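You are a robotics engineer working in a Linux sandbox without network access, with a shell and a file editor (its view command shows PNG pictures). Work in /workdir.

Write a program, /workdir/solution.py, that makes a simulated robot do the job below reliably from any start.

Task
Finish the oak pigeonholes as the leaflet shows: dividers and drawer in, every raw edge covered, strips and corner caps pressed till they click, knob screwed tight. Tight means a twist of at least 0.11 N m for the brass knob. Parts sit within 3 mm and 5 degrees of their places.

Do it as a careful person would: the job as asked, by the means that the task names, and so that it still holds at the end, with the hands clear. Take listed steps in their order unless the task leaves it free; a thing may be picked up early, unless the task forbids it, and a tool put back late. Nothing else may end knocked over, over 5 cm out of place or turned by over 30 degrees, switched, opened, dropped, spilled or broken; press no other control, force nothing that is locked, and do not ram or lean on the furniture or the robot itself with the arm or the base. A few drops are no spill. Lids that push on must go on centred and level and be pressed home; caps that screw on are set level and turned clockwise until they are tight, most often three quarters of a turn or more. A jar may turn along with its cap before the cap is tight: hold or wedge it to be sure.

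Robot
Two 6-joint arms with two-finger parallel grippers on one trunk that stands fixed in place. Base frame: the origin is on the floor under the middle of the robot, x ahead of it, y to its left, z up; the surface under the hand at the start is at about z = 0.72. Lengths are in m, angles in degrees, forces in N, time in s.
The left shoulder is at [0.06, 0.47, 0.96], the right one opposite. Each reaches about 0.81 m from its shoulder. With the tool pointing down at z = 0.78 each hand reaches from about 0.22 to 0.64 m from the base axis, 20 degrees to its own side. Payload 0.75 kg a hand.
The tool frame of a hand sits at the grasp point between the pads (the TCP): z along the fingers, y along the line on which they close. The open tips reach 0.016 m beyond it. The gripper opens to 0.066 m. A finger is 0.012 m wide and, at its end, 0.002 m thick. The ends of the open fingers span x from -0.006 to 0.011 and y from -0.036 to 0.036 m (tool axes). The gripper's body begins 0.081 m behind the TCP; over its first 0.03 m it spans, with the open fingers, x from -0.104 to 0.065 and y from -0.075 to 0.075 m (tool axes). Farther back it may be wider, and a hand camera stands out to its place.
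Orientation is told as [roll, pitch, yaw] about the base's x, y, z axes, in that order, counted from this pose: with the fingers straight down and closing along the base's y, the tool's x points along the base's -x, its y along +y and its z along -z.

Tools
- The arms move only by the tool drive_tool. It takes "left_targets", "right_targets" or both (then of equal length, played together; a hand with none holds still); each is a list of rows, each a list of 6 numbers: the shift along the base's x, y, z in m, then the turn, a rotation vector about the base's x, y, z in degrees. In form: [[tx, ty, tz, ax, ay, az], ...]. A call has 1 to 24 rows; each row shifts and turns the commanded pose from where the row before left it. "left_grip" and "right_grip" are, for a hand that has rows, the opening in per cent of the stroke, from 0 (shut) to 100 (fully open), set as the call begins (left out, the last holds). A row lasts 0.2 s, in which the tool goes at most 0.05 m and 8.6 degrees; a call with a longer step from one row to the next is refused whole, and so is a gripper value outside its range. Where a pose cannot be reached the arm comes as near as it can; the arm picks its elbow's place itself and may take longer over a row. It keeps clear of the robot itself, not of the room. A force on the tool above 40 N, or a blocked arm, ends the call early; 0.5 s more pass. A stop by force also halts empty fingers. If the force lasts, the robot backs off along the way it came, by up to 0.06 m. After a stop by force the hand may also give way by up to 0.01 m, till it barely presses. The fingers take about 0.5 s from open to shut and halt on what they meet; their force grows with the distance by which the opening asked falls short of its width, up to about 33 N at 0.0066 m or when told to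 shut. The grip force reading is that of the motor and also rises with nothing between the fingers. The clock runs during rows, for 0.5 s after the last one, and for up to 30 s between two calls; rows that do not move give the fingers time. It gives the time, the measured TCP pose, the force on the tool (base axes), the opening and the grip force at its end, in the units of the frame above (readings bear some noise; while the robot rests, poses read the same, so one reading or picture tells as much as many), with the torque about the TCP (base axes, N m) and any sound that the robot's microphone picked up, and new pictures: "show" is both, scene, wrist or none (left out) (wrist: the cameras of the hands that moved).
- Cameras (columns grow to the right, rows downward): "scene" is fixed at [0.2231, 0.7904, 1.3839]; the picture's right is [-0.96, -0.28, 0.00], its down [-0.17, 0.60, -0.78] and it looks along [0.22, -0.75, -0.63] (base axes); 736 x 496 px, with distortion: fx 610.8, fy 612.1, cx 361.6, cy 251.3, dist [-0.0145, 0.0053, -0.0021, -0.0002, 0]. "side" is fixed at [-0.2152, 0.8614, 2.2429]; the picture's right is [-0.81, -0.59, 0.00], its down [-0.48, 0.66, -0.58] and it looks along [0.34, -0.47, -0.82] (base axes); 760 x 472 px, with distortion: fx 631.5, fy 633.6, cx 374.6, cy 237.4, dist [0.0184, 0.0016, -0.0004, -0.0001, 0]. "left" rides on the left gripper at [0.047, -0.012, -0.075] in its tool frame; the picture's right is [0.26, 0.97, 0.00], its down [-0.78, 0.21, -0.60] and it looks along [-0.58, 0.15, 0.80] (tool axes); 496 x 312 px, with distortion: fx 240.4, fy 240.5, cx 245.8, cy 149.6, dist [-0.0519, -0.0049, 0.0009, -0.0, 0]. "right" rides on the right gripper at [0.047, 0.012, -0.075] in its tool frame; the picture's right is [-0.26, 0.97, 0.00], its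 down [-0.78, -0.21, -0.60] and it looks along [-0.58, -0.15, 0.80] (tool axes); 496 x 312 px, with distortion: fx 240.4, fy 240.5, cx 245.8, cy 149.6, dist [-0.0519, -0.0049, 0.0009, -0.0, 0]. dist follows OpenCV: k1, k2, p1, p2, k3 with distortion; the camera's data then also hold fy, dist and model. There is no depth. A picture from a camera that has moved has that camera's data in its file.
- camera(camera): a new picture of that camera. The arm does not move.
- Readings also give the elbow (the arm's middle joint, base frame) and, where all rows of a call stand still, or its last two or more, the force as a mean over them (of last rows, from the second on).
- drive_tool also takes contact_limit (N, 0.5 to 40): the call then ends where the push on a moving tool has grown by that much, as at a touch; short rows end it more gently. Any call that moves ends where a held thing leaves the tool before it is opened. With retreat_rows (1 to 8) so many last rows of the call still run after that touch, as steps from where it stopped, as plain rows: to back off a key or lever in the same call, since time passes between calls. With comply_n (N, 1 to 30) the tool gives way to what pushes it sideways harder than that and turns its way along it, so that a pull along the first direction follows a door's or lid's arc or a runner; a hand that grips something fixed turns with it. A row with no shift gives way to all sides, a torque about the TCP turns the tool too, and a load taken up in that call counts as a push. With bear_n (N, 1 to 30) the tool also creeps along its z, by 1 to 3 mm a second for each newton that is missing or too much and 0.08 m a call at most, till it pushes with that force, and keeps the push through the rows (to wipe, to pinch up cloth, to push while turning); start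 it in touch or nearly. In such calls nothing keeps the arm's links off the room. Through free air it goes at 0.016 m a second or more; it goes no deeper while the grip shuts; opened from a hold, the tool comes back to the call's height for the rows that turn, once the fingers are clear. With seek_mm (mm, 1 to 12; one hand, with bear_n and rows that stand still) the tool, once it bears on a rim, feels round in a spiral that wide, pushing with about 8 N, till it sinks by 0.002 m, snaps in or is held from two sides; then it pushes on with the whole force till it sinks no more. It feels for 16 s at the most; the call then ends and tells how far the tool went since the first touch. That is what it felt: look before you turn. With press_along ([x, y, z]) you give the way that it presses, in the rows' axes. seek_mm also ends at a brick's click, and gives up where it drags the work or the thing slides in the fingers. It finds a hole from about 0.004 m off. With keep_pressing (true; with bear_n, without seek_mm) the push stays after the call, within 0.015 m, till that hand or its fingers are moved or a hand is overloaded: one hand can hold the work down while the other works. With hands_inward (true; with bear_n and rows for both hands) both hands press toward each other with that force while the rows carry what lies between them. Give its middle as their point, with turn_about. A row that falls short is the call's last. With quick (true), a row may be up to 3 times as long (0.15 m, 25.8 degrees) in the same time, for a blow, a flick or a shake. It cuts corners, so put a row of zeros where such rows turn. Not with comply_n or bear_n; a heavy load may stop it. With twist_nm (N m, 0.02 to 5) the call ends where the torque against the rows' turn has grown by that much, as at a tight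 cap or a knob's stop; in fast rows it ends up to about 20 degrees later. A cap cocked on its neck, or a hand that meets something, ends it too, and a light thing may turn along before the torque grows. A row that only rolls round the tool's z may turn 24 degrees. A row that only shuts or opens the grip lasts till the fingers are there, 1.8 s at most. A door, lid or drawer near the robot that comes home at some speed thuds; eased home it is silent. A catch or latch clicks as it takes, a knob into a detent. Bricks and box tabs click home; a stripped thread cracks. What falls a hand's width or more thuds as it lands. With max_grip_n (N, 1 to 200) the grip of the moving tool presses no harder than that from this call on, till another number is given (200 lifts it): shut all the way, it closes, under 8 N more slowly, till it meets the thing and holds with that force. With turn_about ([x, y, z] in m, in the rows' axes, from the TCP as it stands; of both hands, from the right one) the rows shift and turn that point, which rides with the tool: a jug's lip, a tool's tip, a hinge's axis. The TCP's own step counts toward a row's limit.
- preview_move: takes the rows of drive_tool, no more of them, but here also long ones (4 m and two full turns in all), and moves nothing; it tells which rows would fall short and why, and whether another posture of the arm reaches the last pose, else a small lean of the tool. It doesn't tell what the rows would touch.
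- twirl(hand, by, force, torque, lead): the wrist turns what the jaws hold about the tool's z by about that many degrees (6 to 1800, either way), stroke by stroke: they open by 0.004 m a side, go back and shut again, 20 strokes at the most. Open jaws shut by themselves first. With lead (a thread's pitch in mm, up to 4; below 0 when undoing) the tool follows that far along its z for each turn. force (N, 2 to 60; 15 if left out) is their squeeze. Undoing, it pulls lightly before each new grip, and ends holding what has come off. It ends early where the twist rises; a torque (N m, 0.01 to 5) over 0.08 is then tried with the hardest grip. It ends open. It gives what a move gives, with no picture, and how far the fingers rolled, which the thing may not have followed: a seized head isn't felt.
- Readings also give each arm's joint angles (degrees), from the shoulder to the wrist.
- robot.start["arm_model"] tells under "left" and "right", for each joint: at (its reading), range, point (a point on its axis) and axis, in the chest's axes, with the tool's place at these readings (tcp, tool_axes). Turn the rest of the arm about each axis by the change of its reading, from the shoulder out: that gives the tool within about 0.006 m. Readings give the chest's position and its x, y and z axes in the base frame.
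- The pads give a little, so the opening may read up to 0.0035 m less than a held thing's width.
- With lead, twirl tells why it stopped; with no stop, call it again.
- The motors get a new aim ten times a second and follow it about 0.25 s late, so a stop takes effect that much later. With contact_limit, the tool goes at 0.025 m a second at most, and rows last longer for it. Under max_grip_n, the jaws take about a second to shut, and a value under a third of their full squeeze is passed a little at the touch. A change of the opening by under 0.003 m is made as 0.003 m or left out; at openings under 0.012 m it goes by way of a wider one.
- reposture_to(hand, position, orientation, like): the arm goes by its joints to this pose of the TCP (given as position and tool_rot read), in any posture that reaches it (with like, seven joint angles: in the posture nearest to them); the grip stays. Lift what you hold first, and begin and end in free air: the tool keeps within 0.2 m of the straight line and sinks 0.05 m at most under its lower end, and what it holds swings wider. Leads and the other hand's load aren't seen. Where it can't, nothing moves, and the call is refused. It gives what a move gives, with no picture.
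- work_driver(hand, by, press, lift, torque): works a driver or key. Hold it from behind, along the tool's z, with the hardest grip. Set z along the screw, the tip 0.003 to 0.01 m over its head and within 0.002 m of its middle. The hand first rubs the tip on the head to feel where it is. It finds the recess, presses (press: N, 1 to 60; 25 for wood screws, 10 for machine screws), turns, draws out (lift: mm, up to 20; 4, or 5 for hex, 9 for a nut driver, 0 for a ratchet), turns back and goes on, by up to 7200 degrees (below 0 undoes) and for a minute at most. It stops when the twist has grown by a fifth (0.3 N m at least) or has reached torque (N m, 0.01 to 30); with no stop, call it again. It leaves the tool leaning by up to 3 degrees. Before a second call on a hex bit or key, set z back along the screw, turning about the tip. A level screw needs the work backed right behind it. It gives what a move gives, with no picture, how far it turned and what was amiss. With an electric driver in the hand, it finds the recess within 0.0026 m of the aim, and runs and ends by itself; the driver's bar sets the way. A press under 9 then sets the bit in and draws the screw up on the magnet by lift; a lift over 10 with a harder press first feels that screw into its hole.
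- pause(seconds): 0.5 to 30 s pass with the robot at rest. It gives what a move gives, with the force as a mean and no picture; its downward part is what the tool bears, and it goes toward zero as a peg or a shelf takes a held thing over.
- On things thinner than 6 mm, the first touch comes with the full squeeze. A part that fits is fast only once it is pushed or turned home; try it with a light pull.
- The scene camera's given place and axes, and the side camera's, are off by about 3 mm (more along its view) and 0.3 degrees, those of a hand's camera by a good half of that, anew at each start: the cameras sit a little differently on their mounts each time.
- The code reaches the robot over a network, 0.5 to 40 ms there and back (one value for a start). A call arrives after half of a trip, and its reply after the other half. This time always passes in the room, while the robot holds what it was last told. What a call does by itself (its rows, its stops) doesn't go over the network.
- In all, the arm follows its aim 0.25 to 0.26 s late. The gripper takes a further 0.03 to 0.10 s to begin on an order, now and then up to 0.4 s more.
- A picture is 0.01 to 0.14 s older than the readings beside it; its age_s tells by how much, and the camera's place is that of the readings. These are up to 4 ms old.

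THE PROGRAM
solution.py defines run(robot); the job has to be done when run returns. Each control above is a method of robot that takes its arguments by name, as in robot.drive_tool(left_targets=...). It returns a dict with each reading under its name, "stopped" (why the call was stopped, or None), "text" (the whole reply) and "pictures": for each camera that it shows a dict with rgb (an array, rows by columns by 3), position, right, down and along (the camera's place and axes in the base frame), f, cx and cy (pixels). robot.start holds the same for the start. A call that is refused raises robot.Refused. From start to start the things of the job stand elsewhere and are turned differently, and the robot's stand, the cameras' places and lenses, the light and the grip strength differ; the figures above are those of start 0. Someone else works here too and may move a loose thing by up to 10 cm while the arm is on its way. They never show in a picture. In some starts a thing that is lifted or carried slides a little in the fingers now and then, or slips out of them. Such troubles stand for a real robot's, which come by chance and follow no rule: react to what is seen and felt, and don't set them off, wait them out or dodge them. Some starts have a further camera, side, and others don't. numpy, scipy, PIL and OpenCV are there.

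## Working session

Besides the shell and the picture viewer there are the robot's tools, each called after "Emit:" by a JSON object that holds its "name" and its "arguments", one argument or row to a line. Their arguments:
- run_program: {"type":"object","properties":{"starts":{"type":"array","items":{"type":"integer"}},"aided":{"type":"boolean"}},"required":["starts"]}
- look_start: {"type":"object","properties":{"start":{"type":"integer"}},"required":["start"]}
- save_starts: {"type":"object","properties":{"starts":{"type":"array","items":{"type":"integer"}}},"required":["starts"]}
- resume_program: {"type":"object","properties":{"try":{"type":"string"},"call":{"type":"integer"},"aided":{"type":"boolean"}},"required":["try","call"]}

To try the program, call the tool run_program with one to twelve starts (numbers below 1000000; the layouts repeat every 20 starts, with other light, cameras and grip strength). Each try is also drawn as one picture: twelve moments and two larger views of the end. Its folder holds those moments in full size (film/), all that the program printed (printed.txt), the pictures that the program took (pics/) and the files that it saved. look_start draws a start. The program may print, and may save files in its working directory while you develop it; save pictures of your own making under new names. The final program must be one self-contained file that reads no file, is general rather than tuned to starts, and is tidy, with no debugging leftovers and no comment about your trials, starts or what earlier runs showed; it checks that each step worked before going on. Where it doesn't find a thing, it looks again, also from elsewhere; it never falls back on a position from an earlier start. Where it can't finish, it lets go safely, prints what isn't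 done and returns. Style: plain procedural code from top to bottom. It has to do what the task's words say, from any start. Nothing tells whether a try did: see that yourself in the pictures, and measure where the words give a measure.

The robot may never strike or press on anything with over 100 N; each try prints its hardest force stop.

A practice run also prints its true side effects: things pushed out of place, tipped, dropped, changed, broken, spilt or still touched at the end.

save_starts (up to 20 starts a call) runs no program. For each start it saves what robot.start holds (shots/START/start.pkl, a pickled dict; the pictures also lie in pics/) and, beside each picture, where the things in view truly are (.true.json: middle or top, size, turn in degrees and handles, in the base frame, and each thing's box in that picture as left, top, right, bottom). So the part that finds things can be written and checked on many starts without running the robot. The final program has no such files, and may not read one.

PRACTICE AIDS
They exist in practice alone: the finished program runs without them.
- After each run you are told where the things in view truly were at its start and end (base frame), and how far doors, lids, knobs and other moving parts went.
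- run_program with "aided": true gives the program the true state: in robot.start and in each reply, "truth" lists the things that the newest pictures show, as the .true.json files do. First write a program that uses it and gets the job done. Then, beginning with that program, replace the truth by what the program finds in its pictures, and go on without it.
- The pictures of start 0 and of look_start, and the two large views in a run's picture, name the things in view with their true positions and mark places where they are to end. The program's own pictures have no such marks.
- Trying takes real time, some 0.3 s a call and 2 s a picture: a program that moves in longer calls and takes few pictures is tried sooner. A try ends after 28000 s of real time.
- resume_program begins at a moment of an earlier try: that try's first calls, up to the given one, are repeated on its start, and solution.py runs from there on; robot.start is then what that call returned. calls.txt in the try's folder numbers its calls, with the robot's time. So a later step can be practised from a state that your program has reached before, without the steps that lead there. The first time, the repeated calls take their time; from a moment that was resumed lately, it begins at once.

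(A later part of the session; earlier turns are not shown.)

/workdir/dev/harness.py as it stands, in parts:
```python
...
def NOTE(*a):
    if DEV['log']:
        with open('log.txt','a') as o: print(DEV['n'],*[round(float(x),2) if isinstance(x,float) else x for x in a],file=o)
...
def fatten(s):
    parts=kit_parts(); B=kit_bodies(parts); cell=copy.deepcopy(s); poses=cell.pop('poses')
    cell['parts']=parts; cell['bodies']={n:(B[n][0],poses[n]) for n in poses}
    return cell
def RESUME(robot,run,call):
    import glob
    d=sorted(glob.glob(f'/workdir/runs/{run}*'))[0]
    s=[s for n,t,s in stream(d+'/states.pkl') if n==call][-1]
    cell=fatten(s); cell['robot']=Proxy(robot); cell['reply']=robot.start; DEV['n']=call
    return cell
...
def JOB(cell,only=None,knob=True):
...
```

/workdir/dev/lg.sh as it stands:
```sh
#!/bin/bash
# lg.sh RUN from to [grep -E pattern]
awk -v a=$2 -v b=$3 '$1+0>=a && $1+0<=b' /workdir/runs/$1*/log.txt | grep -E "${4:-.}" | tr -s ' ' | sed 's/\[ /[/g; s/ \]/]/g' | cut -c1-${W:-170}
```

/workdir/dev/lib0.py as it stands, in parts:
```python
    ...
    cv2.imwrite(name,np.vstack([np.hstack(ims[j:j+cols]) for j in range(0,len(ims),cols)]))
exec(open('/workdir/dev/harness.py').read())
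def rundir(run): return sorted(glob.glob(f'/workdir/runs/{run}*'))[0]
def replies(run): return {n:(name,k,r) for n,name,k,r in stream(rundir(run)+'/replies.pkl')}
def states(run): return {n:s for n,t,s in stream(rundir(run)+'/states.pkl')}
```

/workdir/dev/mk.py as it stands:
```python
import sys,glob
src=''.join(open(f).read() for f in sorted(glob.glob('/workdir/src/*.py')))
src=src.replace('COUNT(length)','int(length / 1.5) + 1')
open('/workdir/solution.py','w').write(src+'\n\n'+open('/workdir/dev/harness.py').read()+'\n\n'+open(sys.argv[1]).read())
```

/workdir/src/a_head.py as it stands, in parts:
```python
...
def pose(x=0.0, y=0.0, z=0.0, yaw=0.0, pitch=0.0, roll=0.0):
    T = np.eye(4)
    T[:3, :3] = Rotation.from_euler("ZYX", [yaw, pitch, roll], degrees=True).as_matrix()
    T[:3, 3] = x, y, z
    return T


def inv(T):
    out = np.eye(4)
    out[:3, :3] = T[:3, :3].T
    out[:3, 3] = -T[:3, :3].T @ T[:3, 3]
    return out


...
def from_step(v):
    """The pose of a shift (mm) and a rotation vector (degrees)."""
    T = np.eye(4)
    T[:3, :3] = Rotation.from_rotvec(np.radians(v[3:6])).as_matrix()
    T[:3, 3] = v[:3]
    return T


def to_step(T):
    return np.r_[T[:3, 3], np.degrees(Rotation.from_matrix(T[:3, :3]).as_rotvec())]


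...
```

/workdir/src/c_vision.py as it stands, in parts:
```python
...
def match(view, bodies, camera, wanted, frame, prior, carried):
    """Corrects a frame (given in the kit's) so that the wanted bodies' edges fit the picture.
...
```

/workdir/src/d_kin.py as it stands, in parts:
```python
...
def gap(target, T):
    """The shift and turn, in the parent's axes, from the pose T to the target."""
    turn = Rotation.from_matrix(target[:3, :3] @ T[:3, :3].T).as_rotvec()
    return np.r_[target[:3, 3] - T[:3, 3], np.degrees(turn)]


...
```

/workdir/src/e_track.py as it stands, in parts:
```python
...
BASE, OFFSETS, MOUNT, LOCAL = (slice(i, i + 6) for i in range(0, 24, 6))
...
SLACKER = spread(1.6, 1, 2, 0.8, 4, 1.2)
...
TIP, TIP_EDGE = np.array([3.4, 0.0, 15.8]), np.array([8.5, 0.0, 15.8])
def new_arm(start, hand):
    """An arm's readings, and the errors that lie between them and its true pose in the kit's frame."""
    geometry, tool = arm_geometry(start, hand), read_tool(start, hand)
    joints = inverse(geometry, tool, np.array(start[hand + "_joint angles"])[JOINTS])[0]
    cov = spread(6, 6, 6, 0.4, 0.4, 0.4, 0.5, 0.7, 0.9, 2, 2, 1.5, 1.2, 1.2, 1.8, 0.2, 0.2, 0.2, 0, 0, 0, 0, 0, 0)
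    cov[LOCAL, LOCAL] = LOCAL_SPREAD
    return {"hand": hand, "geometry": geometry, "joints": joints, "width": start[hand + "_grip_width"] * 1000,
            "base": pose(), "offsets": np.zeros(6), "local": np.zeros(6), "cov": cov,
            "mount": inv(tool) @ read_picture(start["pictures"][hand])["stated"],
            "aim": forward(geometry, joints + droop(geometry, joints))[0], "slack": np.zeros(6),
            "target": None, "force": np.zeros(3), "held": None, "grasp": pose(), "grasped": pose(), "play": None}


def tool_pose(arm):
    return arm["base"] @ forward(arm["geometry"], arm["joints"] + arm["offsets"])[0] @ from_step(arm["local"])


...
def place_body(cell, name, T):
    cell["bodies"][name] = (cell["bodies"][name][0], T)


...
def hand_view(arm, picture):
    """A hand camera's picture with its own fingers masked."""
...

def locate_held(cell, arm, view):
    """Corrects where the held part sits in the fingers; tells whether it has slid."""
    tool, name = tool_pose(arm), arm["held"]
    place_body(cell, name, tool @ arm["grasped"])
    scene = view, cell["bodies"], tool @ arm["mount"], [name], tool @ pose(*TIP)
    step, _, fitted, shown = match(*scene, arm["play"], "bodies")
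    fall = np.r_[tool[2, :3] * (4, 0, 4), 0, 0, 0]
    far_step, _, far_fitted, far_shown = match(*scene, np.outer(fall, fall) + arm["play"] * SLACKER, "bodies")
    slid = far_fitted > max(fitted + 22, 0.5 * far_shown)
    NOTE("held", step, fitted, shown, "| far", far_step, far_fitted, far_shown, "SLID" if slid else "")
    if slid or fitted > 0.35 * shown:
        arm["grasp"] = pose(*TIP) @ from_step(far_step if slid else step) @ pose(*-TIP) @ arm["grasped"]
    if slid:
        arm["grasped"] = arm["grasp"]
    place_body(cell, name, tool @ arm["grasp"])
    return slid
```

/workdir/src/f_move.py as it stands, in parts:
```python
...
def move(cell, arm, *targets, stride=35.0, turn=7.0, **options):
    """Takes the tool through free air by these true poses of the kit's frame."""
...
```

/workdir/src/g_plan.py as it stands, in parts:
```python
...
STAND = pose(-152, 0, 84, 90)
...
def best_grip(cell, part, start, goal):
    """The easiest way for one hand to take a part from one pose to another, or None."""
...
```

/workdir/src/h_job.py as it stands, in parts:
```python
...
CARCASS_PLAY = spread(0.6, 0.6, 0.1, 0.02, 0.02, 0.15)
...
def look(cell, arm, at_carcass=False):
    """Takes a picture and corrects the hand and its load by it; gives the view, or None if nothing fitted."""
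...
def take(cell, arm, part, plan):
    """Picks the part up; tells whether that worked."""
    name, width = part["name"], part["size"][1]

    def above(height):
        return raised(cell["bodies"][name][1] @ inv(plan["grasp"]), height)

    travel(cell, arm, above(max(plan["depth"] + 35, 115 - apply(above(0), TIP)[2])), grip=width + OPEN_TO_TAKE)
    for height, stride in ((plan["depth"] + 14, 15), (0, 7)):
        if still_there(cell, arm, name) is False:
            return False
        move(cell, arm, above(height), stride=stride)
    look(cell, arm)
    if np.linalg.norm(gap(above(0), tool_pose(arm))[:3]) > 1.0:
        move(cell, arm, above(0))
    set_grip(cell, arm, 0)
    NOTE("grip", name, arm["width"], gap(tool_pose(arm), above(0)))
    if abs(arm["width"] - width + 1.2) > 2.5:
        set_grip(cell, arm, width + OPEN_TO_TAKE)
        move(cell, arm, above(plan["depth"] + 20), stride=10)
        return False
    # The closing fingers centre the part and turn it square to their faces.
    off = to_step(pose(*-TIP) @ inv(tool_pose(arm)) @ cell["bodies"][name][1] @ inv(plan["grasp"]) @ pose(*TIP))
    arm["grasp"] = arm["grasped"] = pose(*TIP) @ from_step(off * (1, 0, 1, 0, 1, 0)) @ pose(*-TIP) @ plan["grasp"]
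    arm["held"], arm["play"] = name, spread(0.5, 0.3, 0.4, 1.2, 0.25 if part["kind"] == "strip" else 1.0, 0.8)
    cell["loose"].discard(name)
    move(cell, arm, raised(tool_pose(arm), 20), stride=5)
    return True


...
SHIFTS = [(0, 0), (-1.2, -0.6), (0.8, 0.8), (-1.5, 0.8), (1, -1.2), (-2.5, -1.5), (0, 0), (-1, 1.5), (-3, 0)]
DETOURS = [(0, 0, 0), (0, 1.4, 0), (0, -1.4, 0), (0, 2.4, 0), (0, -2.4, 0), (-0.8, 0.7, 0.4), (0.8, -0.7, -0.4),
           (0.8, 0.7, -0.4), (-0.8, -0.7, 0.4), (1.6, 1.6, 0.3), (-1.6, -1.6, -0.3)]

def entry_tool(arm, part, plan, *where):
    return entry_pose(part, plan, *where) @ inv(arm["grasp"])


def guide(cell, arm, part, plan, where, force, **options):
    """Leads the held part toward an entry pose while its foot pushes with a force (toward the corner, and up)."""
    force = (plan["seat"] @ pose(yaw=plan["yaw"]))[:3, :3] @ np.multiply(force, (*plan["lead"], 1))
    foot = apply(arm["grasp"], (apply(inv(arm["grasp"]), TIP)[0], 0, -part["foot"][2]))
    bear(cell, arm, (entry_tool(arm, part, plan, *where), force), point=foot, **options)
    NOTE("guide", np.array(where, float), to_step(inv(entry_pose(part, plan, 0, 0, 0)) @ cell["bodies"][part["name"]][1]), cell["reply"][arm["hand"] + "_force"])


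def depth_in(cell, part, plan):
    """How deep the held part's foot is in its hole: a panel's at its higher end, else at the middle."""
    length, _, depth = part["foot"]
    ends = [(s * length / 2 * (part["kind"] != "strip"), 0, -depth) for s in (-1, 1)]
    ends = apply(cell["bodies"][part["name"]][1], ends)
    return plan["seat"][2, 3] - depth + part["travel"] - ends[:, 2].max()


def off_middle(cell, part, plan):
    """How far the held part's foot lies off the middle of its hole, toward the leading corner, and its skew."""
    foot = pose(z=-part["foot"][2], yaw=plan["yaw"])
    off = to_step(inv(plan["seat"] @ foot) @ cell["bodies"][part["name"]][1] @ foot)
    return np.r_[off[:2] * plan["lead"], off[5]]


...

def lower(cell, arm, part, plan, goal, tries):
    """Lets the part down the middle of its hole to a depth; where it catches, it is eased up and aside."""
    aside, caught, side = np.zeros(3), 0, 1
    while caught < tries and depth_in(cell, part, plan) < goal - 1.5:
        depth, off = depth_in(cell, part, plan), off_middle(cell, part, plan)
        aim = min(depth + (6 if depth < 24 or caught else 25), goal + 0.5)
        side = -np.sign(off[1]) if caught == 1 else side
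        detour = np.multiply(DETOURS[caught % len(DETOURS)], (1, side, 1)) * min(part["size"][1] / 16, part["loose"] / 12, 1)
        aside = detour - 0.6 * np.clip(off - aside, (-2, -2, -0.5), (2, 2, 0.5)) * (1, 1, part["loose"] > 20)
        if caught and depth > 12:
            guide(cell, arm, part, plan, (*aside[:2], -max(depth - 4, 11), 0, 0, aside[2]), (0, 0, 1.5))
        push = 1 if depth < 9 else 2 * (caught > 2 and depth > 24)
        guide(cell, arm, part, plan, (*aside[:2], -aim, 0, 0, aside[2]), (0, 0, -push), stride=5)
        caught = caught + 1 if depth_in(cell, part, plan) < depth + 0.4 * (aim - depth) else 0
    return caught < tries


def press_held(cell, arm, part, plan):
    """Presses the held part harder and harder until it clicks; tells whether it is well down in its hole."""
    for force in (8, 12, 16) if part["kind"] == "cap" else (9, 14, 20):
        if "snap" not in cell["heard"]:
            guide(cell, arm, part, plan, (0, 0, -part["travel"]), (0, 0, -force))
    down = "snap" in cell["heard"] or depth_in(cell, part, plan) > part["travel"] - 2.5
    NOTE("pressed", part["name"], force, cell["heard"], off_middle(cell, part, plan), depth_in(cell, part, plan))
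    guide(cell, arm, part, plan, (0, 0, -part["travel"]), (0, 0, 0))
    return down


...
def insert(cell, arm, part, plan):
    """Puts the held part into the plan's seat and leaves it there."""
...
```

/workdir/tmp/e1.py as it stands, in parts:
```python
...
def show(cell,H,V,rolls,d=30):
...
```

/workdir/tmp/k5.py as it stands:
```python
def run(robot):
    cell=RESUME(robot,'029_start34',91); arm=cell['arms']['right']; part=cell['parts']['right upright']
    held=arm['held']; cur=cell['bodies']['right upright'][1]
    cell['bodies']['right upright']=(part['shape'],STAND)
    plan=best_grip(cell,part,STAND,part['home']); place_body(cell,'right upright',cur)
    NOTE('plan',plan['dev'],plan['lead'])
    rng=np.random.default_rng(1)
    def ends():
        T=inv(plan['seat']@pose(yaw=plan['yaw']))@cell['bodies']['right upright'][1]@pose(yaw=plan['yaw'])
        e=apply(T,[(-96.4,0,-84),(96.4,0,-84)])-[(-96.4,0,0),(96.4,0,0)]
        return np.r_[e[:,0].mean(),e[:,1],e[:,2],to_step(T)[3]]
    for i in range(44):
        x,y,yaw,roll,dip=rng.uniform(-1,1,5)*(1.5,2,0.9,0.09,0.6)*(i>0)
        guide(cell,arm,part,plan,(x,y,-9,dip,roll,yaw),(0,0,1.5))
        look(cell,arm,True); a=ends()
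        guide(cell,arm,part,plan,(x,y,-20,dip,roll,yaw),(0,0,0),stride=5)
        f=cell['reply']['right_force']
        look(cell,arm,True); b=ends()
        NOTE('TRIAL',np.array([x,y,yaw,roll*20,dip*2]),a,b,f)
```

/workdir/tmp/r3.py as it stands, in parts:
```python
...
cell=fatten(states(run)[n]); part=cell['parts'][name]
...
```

Emit:
{"name": "resume_program", "arguments": {
  "try": "029_start34",
  "call": 91
}}

```text
start 34: the program crashed; ended at 144 s after 0 calls; force stops 0; side effects: ph upright1 is still touched; picture: runs/030_start34/film.png
truly, at the start (base frame, m): upright divider middle [0.503, 0.375, 0.768], turned -90.0 degrees; upright divider middle [0.503, 0.325, 0.768], turned -90.0 degrees; short divider middle [0.558, 0.275, 0.768], turned 0.0 degrees; short divider middle [0.448, 0.275, 0.768], turned 0.0 degrees; short divider middle [0.558, 0.225, 0.768], turned 0.0 degrees; little drawer middle [0.443, 0.21, 0.784], turned 0.0 degrees; corner cap middle [0.338, 0.375, 0.739], turned -90.0 degrees; corner cap middle [0.338, 0.333, 0.739], turned -90.0 degrees; corner cap middle [0.338, 0.291, 0.739], turned -90.0 degrees; corner cap middle [0.338, 0.249, 0.739], turned -90.0 degrees; long edge strip middle [0.448, -0.22, 0.747], turned 0.0 degrees; medium edge strip middle [0.398, -0.298, 0.747], turned -90.0 degrees; medium edge strip middle [0.398, -0.376, 0.747], turned -90.0 degrees; long edge strip middle [0.448, -0.259, 0.747], turned 0.0 degrees; medium edge strip middle [0.398, -0.337, 0.747], turned -90.0 degrees; medium edge strip middle [0.398, -0.415, 0.747], turned -90.0 degrees
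truly, at the end (base frame, m): upright divider middle [0.453, 0.033, 0.786], turned -90.0 degrees; upright divider middle [0.451, -0.063, 0.856], turned 90.0 degrees; short divider middle [0.558, 0.275, 0.768], turned 0.0 degrees; short divider middle [0.448, 0.275, 0.768], turned 0.0 degrees; short divider middle [0.558, 0.225, 0.768], turned 0.0 degrees; little drawer middle [0.443, 0.21, 0.784], turned 0.0 degrees; corner cap middle [0.338, 0.375, 0.739], turned -90.0 degrees; corner cap middle [0.338, 0.333, 0.739], turned -90.0 degrees; corner cap middle [0.338, 0.291, 0.739], turned -90.0 degrees; corner cap middle [0.338, 0.249, 0.739], turned -90.0 degrees; long edge strip middle [0.448, -0.22, 0.747], turned 0.0 degrees; medium edge strip middle [0.398, -0.298, 0.747], turned -90.0 degrees; medium edge strip middle [0.398, -0.376, 0.747], turned -90.0 degrees; long edge strip middle [0.448, -0.259, 0.747], turned 0.0 degrees; medium edge strip middle [0.398, -0.337, 0.747], turned -90.0 degrees; medium edge strip middle [0.398, -0.415, 0.747], turned -90.0 degrees
Traceback (most recent call last):
  File "solution.py", line 1614, in run
    guide(cell,arm,part,plan,(x,y,-9,dip,roll,yaw),(0,0,1.5))
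    ~~~~~^^^^^^^^^^^^^^^^^^^^^^^^^^^^^^^^^^^^^^^^^^^^^^^^^^^^
  File "solution.py", line 1208, in guide
    bear(cell, arm, (entry_tool(arm, part, plan, *where), force), point=foot, **options)
    ~~~~^^^^^^^^^^^^^^^^^^^^^^^^^^^^^^^^^^^^^^^^^^^^^^^^^^^^^^^^^^^^^^^^^^^^^^^^^^^^^^^^
  File "solution.py", line 908, in bear
    path, legs = joint_path(arm, targets, stride, turn, arm["target"])
                 ~~~~~~~~~~^^^^^^^^^^^^^^^^^^^^^^^^^^^^^^^^^^^^^^^^^^^
  File "solution.py", line 874, in joint_path
    raise Trouble(f"the {arm['hand']} arm can't reach {np.round(target[:3, 3])}")
<run_path>.Trouble: the right arm can't reach [ -0. -48. 145.]
```

```bash
cd /workdir; python3 - <<'E'
s=open('tmp/k5.py').read()
s=s.replace("""    cell['bodies']['right upright']=(part['shape'],STAND)
    plan=best_grip(cell,part,STAND,part['home']); place_body(cell,'right upright',cur)
    NOTE('plan',plan['dev'],plan['lead'])
""","""    plan={'seat':part['home']@pose(yaw=180),'yaw':180,'lead':np.array([1,1])}
    NOTE('plan',to_step(cur),to_step(plan['seat']))
""")
open('tmp/k5.py','w').write(s)
E
python3 dev/mk.py tmp/k5.py
```

```text
(no output)
```

Emit:
{"name": "resume_program", "arguments": {
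  "try": "029_start34",
  "call": 91
}}

```text
start 34: the program ran to its end; ended at 382 s after 176 calls; force stops 0; side effects: ph upright1 is still touched; picture: runs/031_start34/film.png
truly, at the start (base frame, m): upright divider middle [0.503, 0.375, 0.768], turned -90.0 degrees; upright divider middle [0.503, 0.325, 0.768], turned -90.0 degrees; short divider middle [0.558, 0.275, 0.768], turned 0.0 degrees; short divider middle [0.448, 0.275, 0.768], turned 0.0 degrees; short divider middle [0.558, 0.225, 0.768], turned 0.0 degrees; little drawer middle [0.443, 0.21, 0.784], turned 0.0 degrees; corner cap middle [0.338, 0.375, 0.739], turned -90.0 degrees; corner cap middle [0.338, 0.333, 0.739], turned -90.0 degrees; corner cap middle [0.338, 0.291, 0.739], turned -90.0 degrees; corner cap middle [0.338, 0.249, 0.739], turned -90.0 degrees; long edge strip middle [0.448, -0.22, 0.747], turned 0.0 degrees; medium edge strip middle [0.398, -0.298, 0.747], turned -90.0 degrees; medium edge strip middle [0.398, -0.376, 0.747], turned -90.0 degrees; long edge strip middle [0.448, -0.259, 0.747], turned 0.0 degrees; medium edge strip middle [0.398, -0.337, 0.747], turned -90.0 degrees; medium edge strip middle [0.398, -0.415, 0.747], turned -90.0 degrees
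truly, at the end (base frame, m): upright divider middle [0.453, 0.032, 0.786], turned -90.0 degrees; upright divider middle [0.453, -0.064, 0.855], turned 90.0 degrees; short divider middle [0.558, 0.275, 0.768], turned 0.0 degrees; short divider middle [0.448, 0.275, 0.768], turned 0.0 degrees; short divider middle [0.558, 0.225, 0.768], turned 0.0 degrees; little drawer middle [0.443, 0.21, 0.784], turned 0.0 degrees; corner cap middle [0.338, 0.375, 0.739], turned -90.0 degrees; corner cap middle [0.338, 0.333, 0.739], turned -90.0 degrees; corner cap middle [0.338, 0.291, 0.739], turned -90.0 degrees; corner cap middle [0.338, 0.249, 0.739], turned -90.0 degrees; long edge strip middle [0.448, -0.22, 0.747], turned 0.0 degrees; medium edge strip middle [0.398, -0.298, 0.747], turned -90.0 degrees; medium edge strip middle [0.398, -0.376, 0.747], turned -90.0 degrees; long edge strip middle [0.448, -0.259, 0.747], turned 0.0 degrees; medium edge strip middle [0.398, -0.337, 0.747], turned -90.0 degrees; medium edge strip middle [0.398, -0.415, 0.747], turned -90.0 degrees
```

```bash
cd /workdir; W=150 dev/lg.sh 031 0 900 'TRIAL|plan|SLID' | sed 's/TRIAL//'
```

```text
91 plan [-1.13 -48.51 158.92 -0.16 -0.02 179.64] [0. -47.5 90. 0. 0. 180.]
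95  [0. 0. -0. 0. -0.] [0.9 0.1 0.24 -5.36 -6.09 0.2] [1.6 0.04 -0.67 -19.14 -19.42 0.52] [-0.7, 0.7, 0.2]
99  [-0.23 1.31 -0.16 0.18 -1.13] [-1.02 -0.07 -0.11 -13.13 -11.04 -0.26] [1.07 0.02 -0.22 -22.87 -19.42 -0.29] [1.2, -1.0, 0.8]
103  [0.76 0.15 -0.31 1.04 -0.47] [2.33 -0.22 -0.82 -8.09 -6.76 -0.94] [2.06 1.31 -0.01 -17.85 -16.07 -0.78] [1.1, 3.6, 10.1]
107  [-0.14 -1.46 -0.17 -1.07 -0.57] [2.03 1.71 0.06 -18.31 -15.51 1.62] [2.19 1.72 -0.11 -18.23 -15.41 1.74] [0.1, 0.6, 4.3]
111  [0.75 -0.88 -0.03 1.73 1.11] [2.37 1.01 0.01 -4.42 -3.65 -1.19] [0.93 -0.45 -0.86 -13.99 -18.55 -1.45] [-2.6, -2.5, -0.8]
115  [0.67 0.16 -0.4 -1.22 1.13] [1.94 1.34 0.12 -3.64 -8.4 1.52] [1.23 1.62 0.12 -13.51 -18.29 1.6] [-1.3, 0.7, 5.9]
119  [0.05 -1.54 0.22 1. 0.27] [0.78 -0.92 -0.87 -8.41 -10.31 -0.73] [1.05 -0.95 -0.51 -18.26 -19.88 -0.8] [0.6, 0.6, 0.2]
123  [1.25 -1.84 0.05 -0.15 -1.05] [2.27 -0.56 -0.33 -10.08 -6.74 0.29] [1.6 -0.74 -0.29 -23.38 -20. 0.43] [1.5, -0.5, 0.6]
127  [0.42 1.41 0.17 -0.86 0.82] [1.84 0.31 0.16 -6.01 -9.06 0.99] [1.37 0.68 0.18 -13.6 -17.37 1.17] [-0.2, 0.4, 4.5]
131  [0.03 0.04 0.46 -1.27 0.77] [-0.03 -0.73 -0.1 -5.85 -9.22 1.38] [1.21 -0.42 0.18 -16.03 -19.34 1.44] [-1.1, 0.0, 1.3]
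135  [0.55 1.15 -0.56 1.09 -0.74] [2.14 1.84 -0.05 -8.36 -6.25 -0.96] [1.97 2.76 -0.21 -17.92 -15.21 -0.95] [0.8, 1.5, 9.1]
139  [-1.26 1.42 0.65 1.36 -0.07] [1.41 0.27 0.03 -7.42 -5.68 -1.29] [1.66 -1.45 -0.19 -15.99 -15.98 -1.18] [-3.6, -4.2, 2.9]
143  [-0.68 -1.97 0.26 0.79 0.81] [1.04 -0.97 -0.04 -3.3 -4.62 -0.39] [-1.15 -0.86 -0.63 -14.76 -18.17 -0.31] [0.2, 1.7, 0.6]
147  [-0.65 -1.14 0.25 1.1 1.11] [-0.43 -0.23 -0.23 -3.19 -7.59 -0.67] [-1.82 -0.88 -1.12 -15.05 -21.16 -0.92] [-2.8, -4.6, -0.8]
151  [-1.05 -0.07 0.71 -0.28 0.21] [0.49 -0.74 0.2 -6.07 -7.4 0.59] [1.5 -1.52 0.16 -15.05 -16.14 0.73] [-1.5, -0.1, 4.2]
155  [-1.43 0.69 0.75 1.18 0.93] [1.02 -1.86 0.04 -2.99 -5.39 -1.07] [1.33 -1.98 -0.22 -13.51 -16.01 -1.21] [2.0, -1.0, 1.0]
159  [0.48 -1.02 0.48 -1.04 0.8] [1.57 -1.1 0.15 -3.91 -6.66 1.22] [1.25 -1.57 -0.4 -13.36 -16.85 1.21] [-0.9, -0.6, 3.2]
163  [-1.31 1.3 -0.6 -0.45 -0.44] [2.16 3.04 0.16 -5.39 -3.69 0.73] [1.82 2.4 0.04 -16.93 -14.54 0.93] [-1.2, -2.8, 4.0]
167  [0.57 -1.29 -0.19 -1.78 -0.57] [1.15 -0.1 -0.62 -9.32 -7.28 1.79] [-0.96 -0.1 -0.15 -20.58 -19.77 2.08] [-2.6, -2.6, -0.2]
171  [-0.24 -1.58 0.24 -0.43 0.54] [-0.68 -0.74 -0.03 -3.38 -5.99 0.84] [-1.31 -0.59 0.05 -16.15 -19.55 0.68] [1.2, 0.2, 0.7]
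175  [0.46 -0.28 0.66 0.48 0.74] [0.89 -0.8 0.12 -3.8 -7.62 -0.32] [1.26 -1.65 0.1 -13.87 -16.92 -0.33] [0.0, 0.3, 4.6]
179  [-0.47 0.17 -0.55 1.79 -0.62] [0.91 -0.06 -0.89 -7.53 -6.67 -1.54] [1.82 1.05 -0.75 -16.87 -14.27 -1.56] [-1.7, -4.1, 3.7]
183  [-0.73 -1.71 -0.44 0.95 0.47] [2.03 0.81 -0.55 -3.85 -2.65 -0.46] [-1.18 -0.54 -1.08 -17.22 -19.32 -0.46] [-1.1, -1.1, 0.5]
187  [-1.11 -0.5 -0.14 0.59 -0.11] [-2.75 -0.26 -0.9 -6.37 -8.15 -0.07] [-1.03 -0.5 -0.39 -19.24 -18.66 -0.29] [-0.5, 0.2, 0.2]
191  [0.26 1.36 0.41 -0.49 -0.12] [2.15 1.03 0.22 -5.68 -5.94 0.23] [1.41 0.06 0.2 -18.53 -18.96 0.79] [-0.9, 0.6, 0.9]
195  [-0.4 -1.56 -0.53 -0.78 -0.45] [0.17 -0.68 -0.78 -9.13 -8.56 1.03] [0.78 -0.09 -0.52 -19.71 -17.7 1.44] [0.2, 1.4, 0.4]
199  [-0.56 0.31 0.85 0.99 0.7] [-0.45 -0.88 0.02 -3.52 -6.76 -0.8] [0.21 -0.89 -0.1 -15.39 -17.93 -0.78] [-1.5, -0.8, 1.0]
203  [0.78 0.39 0.75 0.68 0.] [0.71 -0.9 0.02 -8.2 -9.31 -0.56] [1.56 -1.34 -0.05 -15.92 -16.02 -0.58] [1.3, 0.6, 4.4]
207  [-1.27 -0.05 -0.52 -1.32 0.01] [0.21 1.08 0.08 -6.35 -7.34 2.15] [-1.3 0.62 -0.75 -18.9 -19.97 1.34] [-0.1, -0.7, 0.7]
211  [0.86 -0.82 0.48 0.09 -0.84] [0.5 -1.41 -0.18 -9.75 -8.46 0.12] [0.69 -0.85 -0.13 -16.97 -14.1 0.12] [-0.8, -1.2, 6.0]
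215  [1.39 -0.39 -0.37 1.25 -0.9] [0.39 -0.14 -0.78 -13.55 -11.59 -1.14] [0.52 0.83 -0.51 -16.22 -13.57 -1.07] [-2.9, -2.5, 4.9]
217 held [0.58 -0.04 0.95 -0.39 -5.49 0.81] 193 273 | far [-0.53 -0.14 0.72 -0.2 -7.07 0.41] 221 279 SLID
219  [0.7 -1.25 -0.19 -0.97 0.82] [2.65 0.14 0.13 -8.16 -2.64 1.2] [-0.75 -0.57 -0.45 -15.79 -19.23 1.26] [-6.2, -6.5, -1.8]
223  [-0.33 1.9 0.23 0.7 0.05] [1.41 0.48 0.07 -4.98 -6.41 -0.45] [1.8 0.54 -0.04 -15.39 -16.04 -0.5] [-0.4, -1.2, 4.9]
227  [-0.57 -0.42 0.79 -1.08 1.17] [0.7 -0.85 0.15 -3.8 -6.34 1.36] [-1.61 -0.57 0.12 -15.27 -21.45 1.17] [-4.9, -2.3, -1.3]
231  [0.77 -0.56 0.25 -0.43 -0.28] [1.48 -0.92 -0.13 -6.47 -5.89 0.82] [0.81 -0.78 -0.56 -19.01 -18.66 0.46] [0.4, 0.4, 0.7]
235  [0.01 -1.93 -0.01 1.7 -0.51] [0.78 -1.01 -0.91 -5.98 -5.1 -1.31] [-0.89 -1.06 -1.17 -21.24 -20.9 -1.59] [-4.9, -5.6, -1.1]
239  [0.74 -0.23 -0.52 1.46 -1.16] [2.15 0.83 -0.11 -9.43 -6.05 -1.25] [2.33 1.34 -0.18 -18.38 -14.04 -0.99] [1.7, 2.2, 7.6]
243  [-0.59 2. -0.43 1.26 0.25] [2.02 1.56 -0.18 -12.2 -9.47 -1.23] [1.5 1.84 -0.89 -15.42 -16.14 -0.93] [-6.2, -6.4, 0.7]
247  [0.92 0.52 -0.25 0.94 -1.14] [2.05 2.22 -0.08 -8.9 -6.56 -0.74] [2.2 1.94 -0.09 -18.9 -15.08 -0.52] [2.3, 3.1, 9.6]
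251  [-0.16 -0.51 -0.04 -1.34 -0.67] [2.05 2.37 -0. -19.02 -15.22 1.59] [2.12 2.31 0.12 -19.05 -15.35 1.88] [1.8, 1.9, 4.6]
255  [0.19 -0.45 0.52 0.38 0.87] [1.03 0.84 -0.32 -6.04 -6.79 0.24] [0.12 -1.21 -0.45 -13.55 -17.94 -0.37] [-7.6, -8.2, -0.3]
259  [0.7 0.41 -0.38 1.02 -0.6] [-0.13 -0.72 -1.46 -7.71 -7.77 -1.12] [0.72 0.86 -0.51 -16.92 -15.37 -0.81] [-3.8, -3.3, 4.4]
263  [-1.27 1.85 0.07 0.99 0.07] [0.53 0.81 -0.46 -16.29 -15.24 -1.3] [0.14 1.02 -0.44 -15.49 -16.2 -0.92] [-4.1, -3.6, 3.6]
267  [0.33 -1.86 -0.56 0.63 0.17] [-1.95 0.2 -1.12 -8.93 -10.49 -0.48] [-0.03 0.01 -1.17 -15.69 -16.66 -0.29] [3.2, 3.8, 7.0]
```

```bash
cd /workdir; python3 - <<'E'
import re
s=open('src/h_job.py').read()
a=s.index('DETOURS = ['); b=s.index('def entry_tool')
s=s[:a]+'''DETOURS = [(0, 0, 0), (0.4, 1.2, 0), (0.8, 2, 0), (0, -1.2, 0), (0.8, 1.2, 0.4), (0.8, 1.2, -0.4), (1.6, 2.8, 0),
           (-0.8, 0.6, 0), (0, -2.2, 0)]


'''+s[b:]
a=s.index('def lower('); b=s.index('def press_held')
s=s[:a]+'''def lower(cell, arm, part, plan, goal, tries):
    """Lets the part down its hole to a depth; where it catches, it is eased up, looked at and led a little aside."""
    aside, caught = np.zeros(3), 0
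    while caught < tries and depth_in(cell, part, plan) < goal - 1.5:
        depth = depth_in(cell, part, plan)
        if caught and depth > 12:
            guide(cell, arm, part, plan, (0, 0.5, -max(depth - 4, 11)), (0, 0, 1.5))
            arm["cov"][BASE, BASE] += CARCASS_PLAY
            look(cell, arm, True)
            aside = np.array([0, 0.5, 0])
        # A long panel runs truest along the side that leads.
        detour = DETOURS[(caught + (part["size"][0] > 100 and 9 < depth < 20)) % len(DETOURS)]
        detour = np.multiply(detour, min(part["size"][1] / 16, part["loose"] / 12, 1))
        miss = np.clip(off_middle(cell, part, plan) - aside, (-2, -2, -0.5), (2, 2, 0.5))
        aside = detour - 0.5 * miss * (1, 1, part["loose"] > 20)
        aim = min(depth + (6 if depth < 24 or caught else 25), goal + 0.5)
        push = 1 if depth < 9 else 2 * (caught > 2 and depth > 24)
        guide(cell, arm, part, plan, (*aside[:2], -aim, 0, 0, aside[2]), (0, 0, -push), stride=5)
        caught = caught + 1 if depth_in(cell, part, plan) < depth + 0.4 * (aim - depth) else 0
    return caught < tries


'''+s[b:]
open('src/h_job.py','w').write(s)
s=open('src/e_track.py').read()
a=s.index('def locate_held')
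s=s[:a]+'''def fit_held(cell, arm, view, grasp, prior):
    """The grasp near a given one at which the held part fits the picture, and how many edge points fit and show."""
    tool, name = tool_pose(arm), arm["held"]
    place_body(cell, name, tool @ grasp)
    step, _, fitted, shown = match(view, cell["bodies"], tool @ arm["mount"], [name], tool @ pose(*TIP), prior, "bodies")
    return pose(*TIP) @ from_step(step) @ pose(*-TIP) @ grasp, fitted, shown


def locate_held(cell, arm, view):
    """Corrects where the held part sits in the fingers; it may have slid down or swung round in them."""
    down = -tool_pose(arm)[2, :3] * (1, 0, 1)
    slack = np.outer(np.r_[4 * down, 0, 0, 0], np.r_[4 * down, 0, 0, 0]) + arm["play"] * SLACKER
    near = fit_held(cell, arm, view, arm["grasped"], arm["play"])
    far = fit_held(cell, arm, view, arm["grasped"], slack)
    if max(near[1], far[1]) < 0.5 * near[2] and cell["parts"][arm["held"]]["depths"][0] > 12:
        starts = (pose(*TIP + fall * down, 0, swing) @ pose(*-TIP) for fall, swing in product(range(-7, 29, 7), (-10, 0, 10)))
        far = max((fit_held(cell, arm, view, start @ arm["grasped"], slack) for start in starts), key=lambda fit: fit[1])
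    slid = far[1] > max(near[1] + 22, 0.5 * far[2])
    NOTE("held", to_step(pose(*-TIP) @ near[0] @ inv(arm["grasped"]) @ pose(*TIP)), *near[1:], "| far", to_step(pose(*-TIP) @ far[0] @ inv(arm["grasped"]) @ pose(*TIP)), *far[1:], "SLID" if slid else "")
    if slid:
        arm["grasp"] = arm["grasped"] = far[0]
    elif near[1] > 0.35 * near[2]:
        arm["grasp"] = near[0]
    place_body(cell, arm["held"], tool_pose(arm) @ arm["grasp"])
'''
open('src/e_track.py','w').write(s)
E
cat dev/lib0.py | head -40; cat > tmp/t1.py <<'E'
import sys; sys.path.insert(0,'/workdir/dev')
from lib0 import *
import lib0,time
run=sys.argv[1]; Rp=replies(run); S=states(run)
for n in map(int,sys.argv[2:]):
    c=fatten(S[n]); h=[k for k in Rp[n][2]['pictures']][0]; a=c['arms'][h]; v=hand_view(a,Rp[n][2]['pictures'][h])
    t=time.time(); locate_held.__globals__['NOTE']=print; locate_held(c,a,v); print(n,round(time.time()-t,2))
E
python3 tmp/t1.py 029_start36 120 122 131 140 203
```

```text
import glob
_cnt={'rec':None,'play':None}
def COUNT(length):
    if _cnt['play'] is not None: return next(_cnt['play'])
    c=int(length/1.5)+1
    if _cnt['rec'] is not None: _cnt['rec'].append(c)
    return c
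for _f in sorted(glob.glob('/workdir/src/*.py')): exec(compile(open(_f).read(),_f,'exec'))
np.set_printoptions(precision=2,suppress=True,linewidth=170)
KIT0=pose(453,-15,738)
def overlay(view,bodies,camera,k=1.5,wanted=None,label=None,spacing=3,mask=False):
    e=outline(view,bodies,camera,wanted or list(bodies),spacing)
    rgb=view['rgb'].astype(np.uint8)[...,::-1].copy()
    if mask: rgb[view['robot']>0,0]=120
    im=cv2.resize(rgb,None,fx=k,fy=k,interpolation=cv2.INTER_CUBIC)
    if len(e['id']):
        off,sc,hid=edge_candidates(view,e,4,2)
        ok=((np.abs(off)<1)&(sc>.3)).any(1)
        for p,o,h in zip(e['pixel'],ok,hid):
            q=np.round((p+.5)*k-.5).astype(int)
            if not h: im[q[1]:q[1]+(2 if k>1.2 else 1),q[0]:q[0]+(2 if k>1.2 else 1)]=(0,255,0) if o else (255,0,255)
    if label: cv2.putText(im,label,(5,20),0,.6,(0,0,255),2)
    return im
def grid(ims,cols,name='/workdir/tmp/m.png'):
    ims=list(ims); H=max(i.shape[0] for i in ims); W=max(i.shape[1] for i in ims)
    ims=[np.pad(i,((0,H-i.shape[0]),(0,W-i.shape[1]),(0,0))) for i in ims]
    while len(ims)%cols: ims.append(ims[0]*0)
    cv2.imwrite(name,np.vstack([np.hstack(ims[j:j+cols]) for j in range(0,len(ims),cols)]))
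exec(open('/workdir/dev/harness.py').read())
def rundir(run): return sorted(glob.glob(f'/workdir/runs/{run}*'))[0]
def replies(run): return {n:(name,k,r) for n,name,k,r in stream(rundir(run)+'/replies.pkl')}
def states(run): return {n:s for n,t,s in stream(rundir(run)+'/states.pkl')}
held [-0.7  -0.03  0.25 -0.5   0.08  0.73] 19 135 | far [ 5.38 -0.07 15.39  0.81  2.13 -0.08] 82 110 SLID
120 0.92
held [-0.2  -0.05  0.1  -0.45  0.09  0.08] 17 135 | far [ 5.34 -0.02 15.5   0.74  2.16 -0.05] 88 114 SLID
122 0.94
held [-0.01  0.12 -0.1   0.39  0.2  -0.47] 14 131 | far [ 2.63 -0.1  16.43  0.98 -9.22 -0.62] 91 125 SLID
131 0.95
held [-0.2   0.1  -0.01  0.44  0.13 -0.41] 13 131 | far [  1.77  -0.22  16.44   1.12 -11.09  -0.66] 90 123 SLID
140 0.94
held [-0.1  -0.04  0.22  0.13 -0.76 -0.01] 78 122 | far [ 0.13  0.19  5.33  1.12 -3.09 -0.56] 95 121 
203 0.08
```

```bash
cd /workdir; cat > tmp/c2.py <<'E'
import re,glob,numpy as np,collections,sys
out=collections.defaultdict(list)
for d in sorted(glob.glob('runs/'+sys.argv[1]+'*')):
    for l in open(d+'/log.txt'):
        m=re.match(r'\d+ grip ([a-z ]+) ([\d.]+) \[(.*)\]',l)
        if m:
            k=m[1].split()[-1]; out[k].append(np.array(m[3].split(),float)[:3])
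np.set_printoptions(precision=2,suppress=True)
for k,v in out.items():
    v=np.array(v); print(k,len(v),'mean',v.mean(0),'sd',v.std(0),'zmin/max',v[:,2].min(),v[:,2].max())
E
python3 tmp/c2.py 029; cat src/d_kin.py | sed -n 1,80p
```

```text
upright 24 mean [ 0.12 -0.3  -0.2 ] sd [0.62 0.64 0.8 ] zmin/max -1.8 1.61
divider 25 mean [-0.16 -0.17 -0.21] sd [0.53 0.79 0.76] zmin/max -1.2 2.05
cap 30 mean [-0.05  0.1  -0.37] sd [0.63 0.58 0.65] zmin/max -1.99 0.79
strip 66 mean [ 0.06  0.16 -0.13] sd [0.74 0.91 0.68] zmin/max -2.06 2.32
drawer 11 mean [-0.21  0.46 -0.58] sd [0.57 0.75 0.78] zmin/max -1.8 1.19
knob 4 mean [-0.6   0.21 -0.61] sd [0.29 0.68 0.22] zmin/max -0.97 -0.36

# ---------------------------------------------------------------- the arms' joints

JOINTS = [0, 1, 3, 4, 5, 6]
SOFTNESS = np.array([1.0, 0.28, 0.27, 1.8, 1.05, 5.3])
SAG = np.array([0.0, 0.15, 0.12, 0.35, 0.35, 0.35])
FRICTION = np.array([0.28, 0.0, 0.38, 0.11, 0.12, 0.25])
LOAD_FRICTION = np.array([0.0, 0.62, 0.0, 0.0, 0.0, 0.0])
DOWN = np.diag([-1.0, 1.0, -1.0, 1.0])


def arm_geometry(start, hand):
    model = start["arm_model"][hand]
    chest = np.array(start["chest position"])
    tool = np.eye(4)
    tool[:3, :3] = Rotation.from_matrix(np.array(model["tool_axes"]).T).as_matrix()
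    tool[:3, 3] = (model["tcp"] + chest) * 1000
    axes = np.array(model["axis"])[JOINTS]
    return {"at": np.array(model["at"])[JOINTS], "range": np.array(model["range"])[JOINTS], "tool": tool,
            "points": (np.array(model["point"])[JOINTS] + chest) * 1000,
            "axes": axes / np.linalg.norm(axes, axis=1, keepdims=True)}


def forward(geometry, joints):
    """The tool's pose, its motion (mm, degrees; base axes) per degree of each joint, and the joints' places."""
    turns = Rotation.from_rotvec(geometry["axes"] * np.radians(joints - geometry["at"])[:, None]).as_matrix()
    T, axes, points = np.eye(4), [], []
    for turn, axis, point in zip(turns, geometry["axes"], geometry["points"]):
        axes.append(T[:3, :3] @ axis)
        points.append(apply(T, point))
        link = np.eye(4)
        link[:3, :3], link[:3, 3] = turn, point - turn @ point
        T = T @ link
    T, axes, points = T @ geometry["tool"], np.array(axes), np.array(points)
    return T, np.r_[np.radians(np.cross(axes, T[:3, 3] - points)).T, axes.T], points


def gap(target, T):
    """The shift and turn, in the parent's axes, from the pose T to the target."""
    turn = Rotation.from_matrix(target[:3, :3] @ T[:3, :3].T).as_rotvec()
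    return np.r_[target[:3, 3] - T[:3, 3], np.degrees(turn)]


def inverse(geometry, target, joints):
    """Joint angles for a pose, and by how much they miss it."""
    joints = np.array(joints, float)
    for _ in range(60):
        T, J, _ = forward(geometry, joints)
        miss = gap(target, T)
        if np.abs(miss).max() < 1e-3:
            break
        step = np.linalg.solve(J.T @ J + 1e-4 * np.eye(6), J.T @ miss)
        joints += step / max(1.0, np.abs(step).max() / 12)
        joints[2] = max(joints[2], 14.0)
    return joints, np.abs(miss).max()


def read_tool(reply, hand):
    return pose(*np.array(reply[hand + "_position"]) * 1000, *reply[hand + "_tool_rot"][::-1]) @ DOWN


def droop(geometry, joints):
    """By how many degrees the arm's own weight holds each joint behind its aim."""
    T, J, points = forward(geometry, joints)
    torque = np.zeros(6)
    for carriers, mass, centre in ((2, 0.8, (points[1] + points[2]) / 2), (4, 0.7, (points[2] + points[4]) / 2),
                                   (6, 1.0, apply(T, (-20, 10, -120)))):
        lever = np.cross(centre - points[:carriers], (0, 0, 9.81e-3 * mass))
        torque[:carriers] += np.sum(lever * J[3:, :carriers].T, 1)
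    return SAG * torque


def aim_for(geometry, joints, slack, load=0.0):
    """The command under which the joints come to these angles, moving in the directions of the slack."""
    sag = droop(geometry, joints)
    return forward(geometry, joints + sag + (FRICTION + LOAD_FRICTION * np.abs(sag)) * slack + load)[0]
```

```bash
cd /workdir; grep -h -B4 'left the tool' runs/021_start27/log.txt runs/021_start31/log.txt runs/022_start31/log.txt | grep ' grip ' | cut -c1-120; python3 - <<'E'
s=open('src/h_job.py').read()
s=s.replace('''    if np.linalg.norm(gap(above(0), tool_pose(arm))[:3]) > 1.0:
        move(cell, arm, above(0))
''','''    if np.linalg.norm(gap(above(0), tool_pose(arm))[:3]) > 1.0:
        move(cell, arm, above(0))
    for deeper in (0.3, 0.8, 1.3):
        if gap(tool_pose(arm), above(0))[2] > 0.5:
            move(cell, arm, above(-deeper))
''')
open('src/h_job.py','w').write(s)
E
cat > tmp/k6.py <<'E'
def run(robot):
    cell=RESUME(robot,'029_start35',654); cell['fitted']=list(cell['fitted'])
    cell['parts']['drawer'].update(depths=(28,),loose=62)
    JOB(cell,only=['drawer'],knob=False)
E
python3 dev/mk.py tmp/k6.py; grep -n '^654 ' runs/029_start35/log.txt | cut -c1-100
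```

```text
384 grip left wall strip 14.8 [-0.03 -0.55 -1.87  0.08 -0.09 -0.2 ]
441 grip left upright strip 15.0 [ 0.14  1.39 -1.05  0.08  0.2   0.24]
441 grip left upright strip 15.0 [-0.13  1.15 -0.88  0.18  0.09  0.14]
885:654 move right [-0.32  0.06  0.71 -0.01 -0.01 -0.07]
886:654 == CHECK right divider strip clock 1046.9 real 1411 cpu 55
887:654 PLAN drawer ('left', 8, 0, 20, 0, 0, [415, 555]) True
```

Emit:
{"name": "resume_program", "arguments": {
  "try": "029_start35",
  "call": 654
}}

```text
start 35: the program ran to its end; ended at 1123 s after 45 calls; force stops 0; side effects: none; picture: runs/032_start35/film.png
truly, at the start (base frame, m): upright divider middle [0.503, 0.375, 0.768], turned -90.0 degrees; upright divider middle [0.503, 0.325, 0.768], turned -90.0 degrees; short divider middle [0.558, 0.275, 0.768], turned 0.0 degrees; short divider middle [0.448, 0.275, 0.768], turned 0.0 degrees; short divider middle [0.558, 0.225, 0.768], turned 0.0 degrees; little drawer middle [0.443, 0.21, 0.784], turned 0.0 degrees; corner cap middle [0.338, 0.375, 0.739], turned -90.0 degrees; corner cap middle [0.338, 0.333, 0.739], turned -90.0 degrees; corner cap middle [0.338, 0.291, 0.739], turned -90.0 degrees; corner cap middle [0.338, 0.249, 0.739], turned -90.0 degrees; long edge strip middle [0.448, -0.22, 0.747], turned 0.0 degrees; medium edge strip middle [0.398, -0.298, 0.747], turned -90.0 degrees; medium edge strip middle [0.398, -0.376, 0.747], turned -90.0 degrees; long edge strip middle [0.448, -0.259, 0.747], turned 0.0 degrees; medium edge strip middle [0.398, -0.337, 0.747], turned -90.0 degrees; medium edge strip middle [0.398, -0.415, 0.747], turned -90.0 degrees
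truly, at the end (base frame, m): upright divider middle [0.453, 0.033, 0.786], turned -90.0 degrees; upright divider middle [0.453, -0.063, 0.786], turned 90.0 degrees; short divider middle [0.421, -0.015, 0.786], turned -90.0 degrees; short divider middle [0.484, 0.08, 0.786], turned 90.0 degrees; short divider middle [0.484, -0.11, 0.786], turned -90.0 degrees; little drawer middle [0.388, -0.016, 0.79], turned -90.0 degrees; corner cap middle [0.554, -0.158, 0.829], turned 90.0 degrees; corner cap middle [0.35, -0.157, 0.829], turned -90.0 degrees; corner cap middle [0.554, 0.127, 0.829], turned -89.0 degrees; corner cap middle [0.35, 0.128, 0.829], turned -180.0 degrees; long edge strip middle [0.35, -0.015, 0.829], turned 90.0 degrees; medium edge strip middle [0.452, 0.127, 0.829], turned -90.0 degrees; medium edge strip middle [0.453, -0.063, 0.829], turned -90.0 degrees; long edge strip middle [0.554, -0.015, 0.829], turned 90.0 degrees; medium edge strip middle [0.453, 0.033, 0.829], turned -90.0 degrees; medium edge strip middle [0.452, -0.158, 0.829], turned -90.0 degrees
```

```bash
cd /workdir; W=170 dev/lg.sh 032 0 900 | grep -v ' move ' | head -50
```

```text
654 PLAN drawer ('left', 28, 0, 15, 0, 0, [427, 564]) True
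657 hand left [0.95 -0.71 -1.04 0.06 -0.05 -0.05] 104 110 
657 see drawer [0. 0. 0. 0. 0. 0.] 0 0
659 hand left [0.57 0.38 -0.68 0.06 -0.11 -0.09] 71 76 
659 see drawer [0.03 0.99 0.12 0.01 0.01 0.18] 25 41
661 hand left [-0.25 -0.39 0.37 -0.01 -0.03 -0.03] 22 27 BAD
663 grip drawer 52.3 [-0.11 -0.83 0.39 -0.03 -0.03 0.02]
666 hand left [-0.1 0.25 0.35 -0.13 0.09 -0.01] 134 155 
666 held [-0.43 0.15 0.04 1.78 -0.08 0.62] 13 131 | far [5.37 0.07 16.99 -0.02 4.58 1.31] 56 135 
668 hand left [-0.07 -0.13 -0.02 -0.01 0.05 0.03] 141 169 
668 held [-0.17 0.01 0.02 0.39 0.07 0.04] 8 120 | far [0.24 0.16 6.45 -1.34 -9.25 1.43] 56 99 SLID
670 guide [-3. -3. -2.5 1. 1.] [-6.51 -4.98 1.25 6.03 -5.03 0.73] [0.9, -2.1, 2.2]
671 guide [1.2 -3. -2.5 1. 1.] [-12.47 -4.3 2.88 6.11 -4.99 0.59] [6.9, -7.6, -0.9]
672 guide [1.2 -3. -3. 0. 1.] [-3.1 -5.12 -1.63 5.88 0.4 0.37] [-5.0, 8.4, -2.2]
673 guide [0.8 0.8 -3.5 0. 1.] [-1.58 -10.44 -2.25 5.78 0.27 0.22] [7.7, -8.8, -0.4]
674 guide [0. 0.2 -5. 0. 0.] [0.3 -1.32 -2.12 0.16 -0.09 0.14] [-3.9, 4.3, 2.8]
674 level drawer 2.05 of 5
675 guide [0. 0. 15.] [-0.32 2.23 15.86 -0.03 0.15 0.7] [-5.7, 7.5, -2.0]
677 hand left [-0.28 0.31 0.29 -0.04 0.17 0.01] 148 191 
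677 held [-0.03 0.28 -0.41 -0.63 0.27 0.24] 81 117 | far [-0.02 0.21 -0.55 -0.5 0.26 0.22] 81 115 
679 guide [-4.2 -3.6 -2.5 1. 1.] [-4.22 -8.6 -0.09 5.45 -4.84 0.05] [-0.5, 1.1, 1.9]
680 guide [1.2 -3.6 -2.5 1. 1.] [-10.69 -5.87 0.89 5.75 -4.99 0.33] [5.7, -8.8, -0.5]
681 guide [1.2 -3.6 -3. 0. 1.] [-2.16 -7.01 -3.74 5.8 0.2 0.2] [-5.2, 8.0, -2.0]
682 guide [0.8 0.8 -3.5 0. 1.] [0.7 -14.63 -4.99 5.5 0.33 0.25] [6.6, -9.2, -1.1]
683 guide [0. 0.2 -5. 0. 0.] [1.38 -3.86 -9.7 -0.66 0.56 -0.15] [-8.0, 8.8, -2.1]
683 level drawer 9.32 of 5
684 guide [0.24 -1. -11.5 0. 0. 0.08] [0.97 -3.84 -16.71 -0.64 0.38 -0.3] [7.1, -10.7, -1.1]
685 hand left [0.72 -0.05 0.76 -0.07 0.03 -0.08] 205 318 
685 held [-0.06 0.31 -0.36 -0.76 0.24 0.29] 60 117 | far [0.29 0.14 -0.54 -0.69 1.62 -0.15] 55 116 
685 entered drawer 16.88 of 11
686 guide [0.43 -1. -22.88 0. 0. 0.12] [1.06 -3.14 -19.21 -0.29 0.1 -0.31] [1.9, -5.6, 0.7]
687 guide [0. 0.5 -15.14] [1.32 -3.66 -12.95 -0.2 0.17 0.08] [-0.6, 0.8, -4.4]
688 hand left [-0.12 -0.05 0.3 -0.01 0.07 -0.08] 205 315 
688 held [0.26 0.4 -0.14 -1.31 1.49 0.18] 63 115 | far [0.38 0.17 -0.14 -0.45 2.03 0.15] 60 116 
689 guide [0.06 0.2 -25.14 0. 0. -0.15] [0.11 -2.6 -26.46 -0.33 0.39 -0.16] [5.8, -9.2, 0.3]
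690 guide [-0.23 -1. -51.19 0. 0. 0.] [0.35 -1.95 -51.72 -0.72 0.29 -0.18] [-2.3, 1.1, 2.9]
691 guide [-0.17 -1. -62.5 0. 0. 0.09] [0.16 -2.04 -63.07 -0.62 0.21 -0.41] [-1.9, 0.8, 2.4]
692 guide [0. 0. -62.] [0.35 -2.06 -64.36 -0.62 0.21 -0.33] [6.4, -8.5, -2.9]
696 hand left [0.01 -0.54 0.44 -0.06 -0.03 0.14] 218 270 
698 press 3 [0.75 1.86 -0.56 0.32 0.03 0.29] [-1.9, 4.7, 6.0]
699 == CHECK drawer clock 1123.0 real 2559 cpu 11
```

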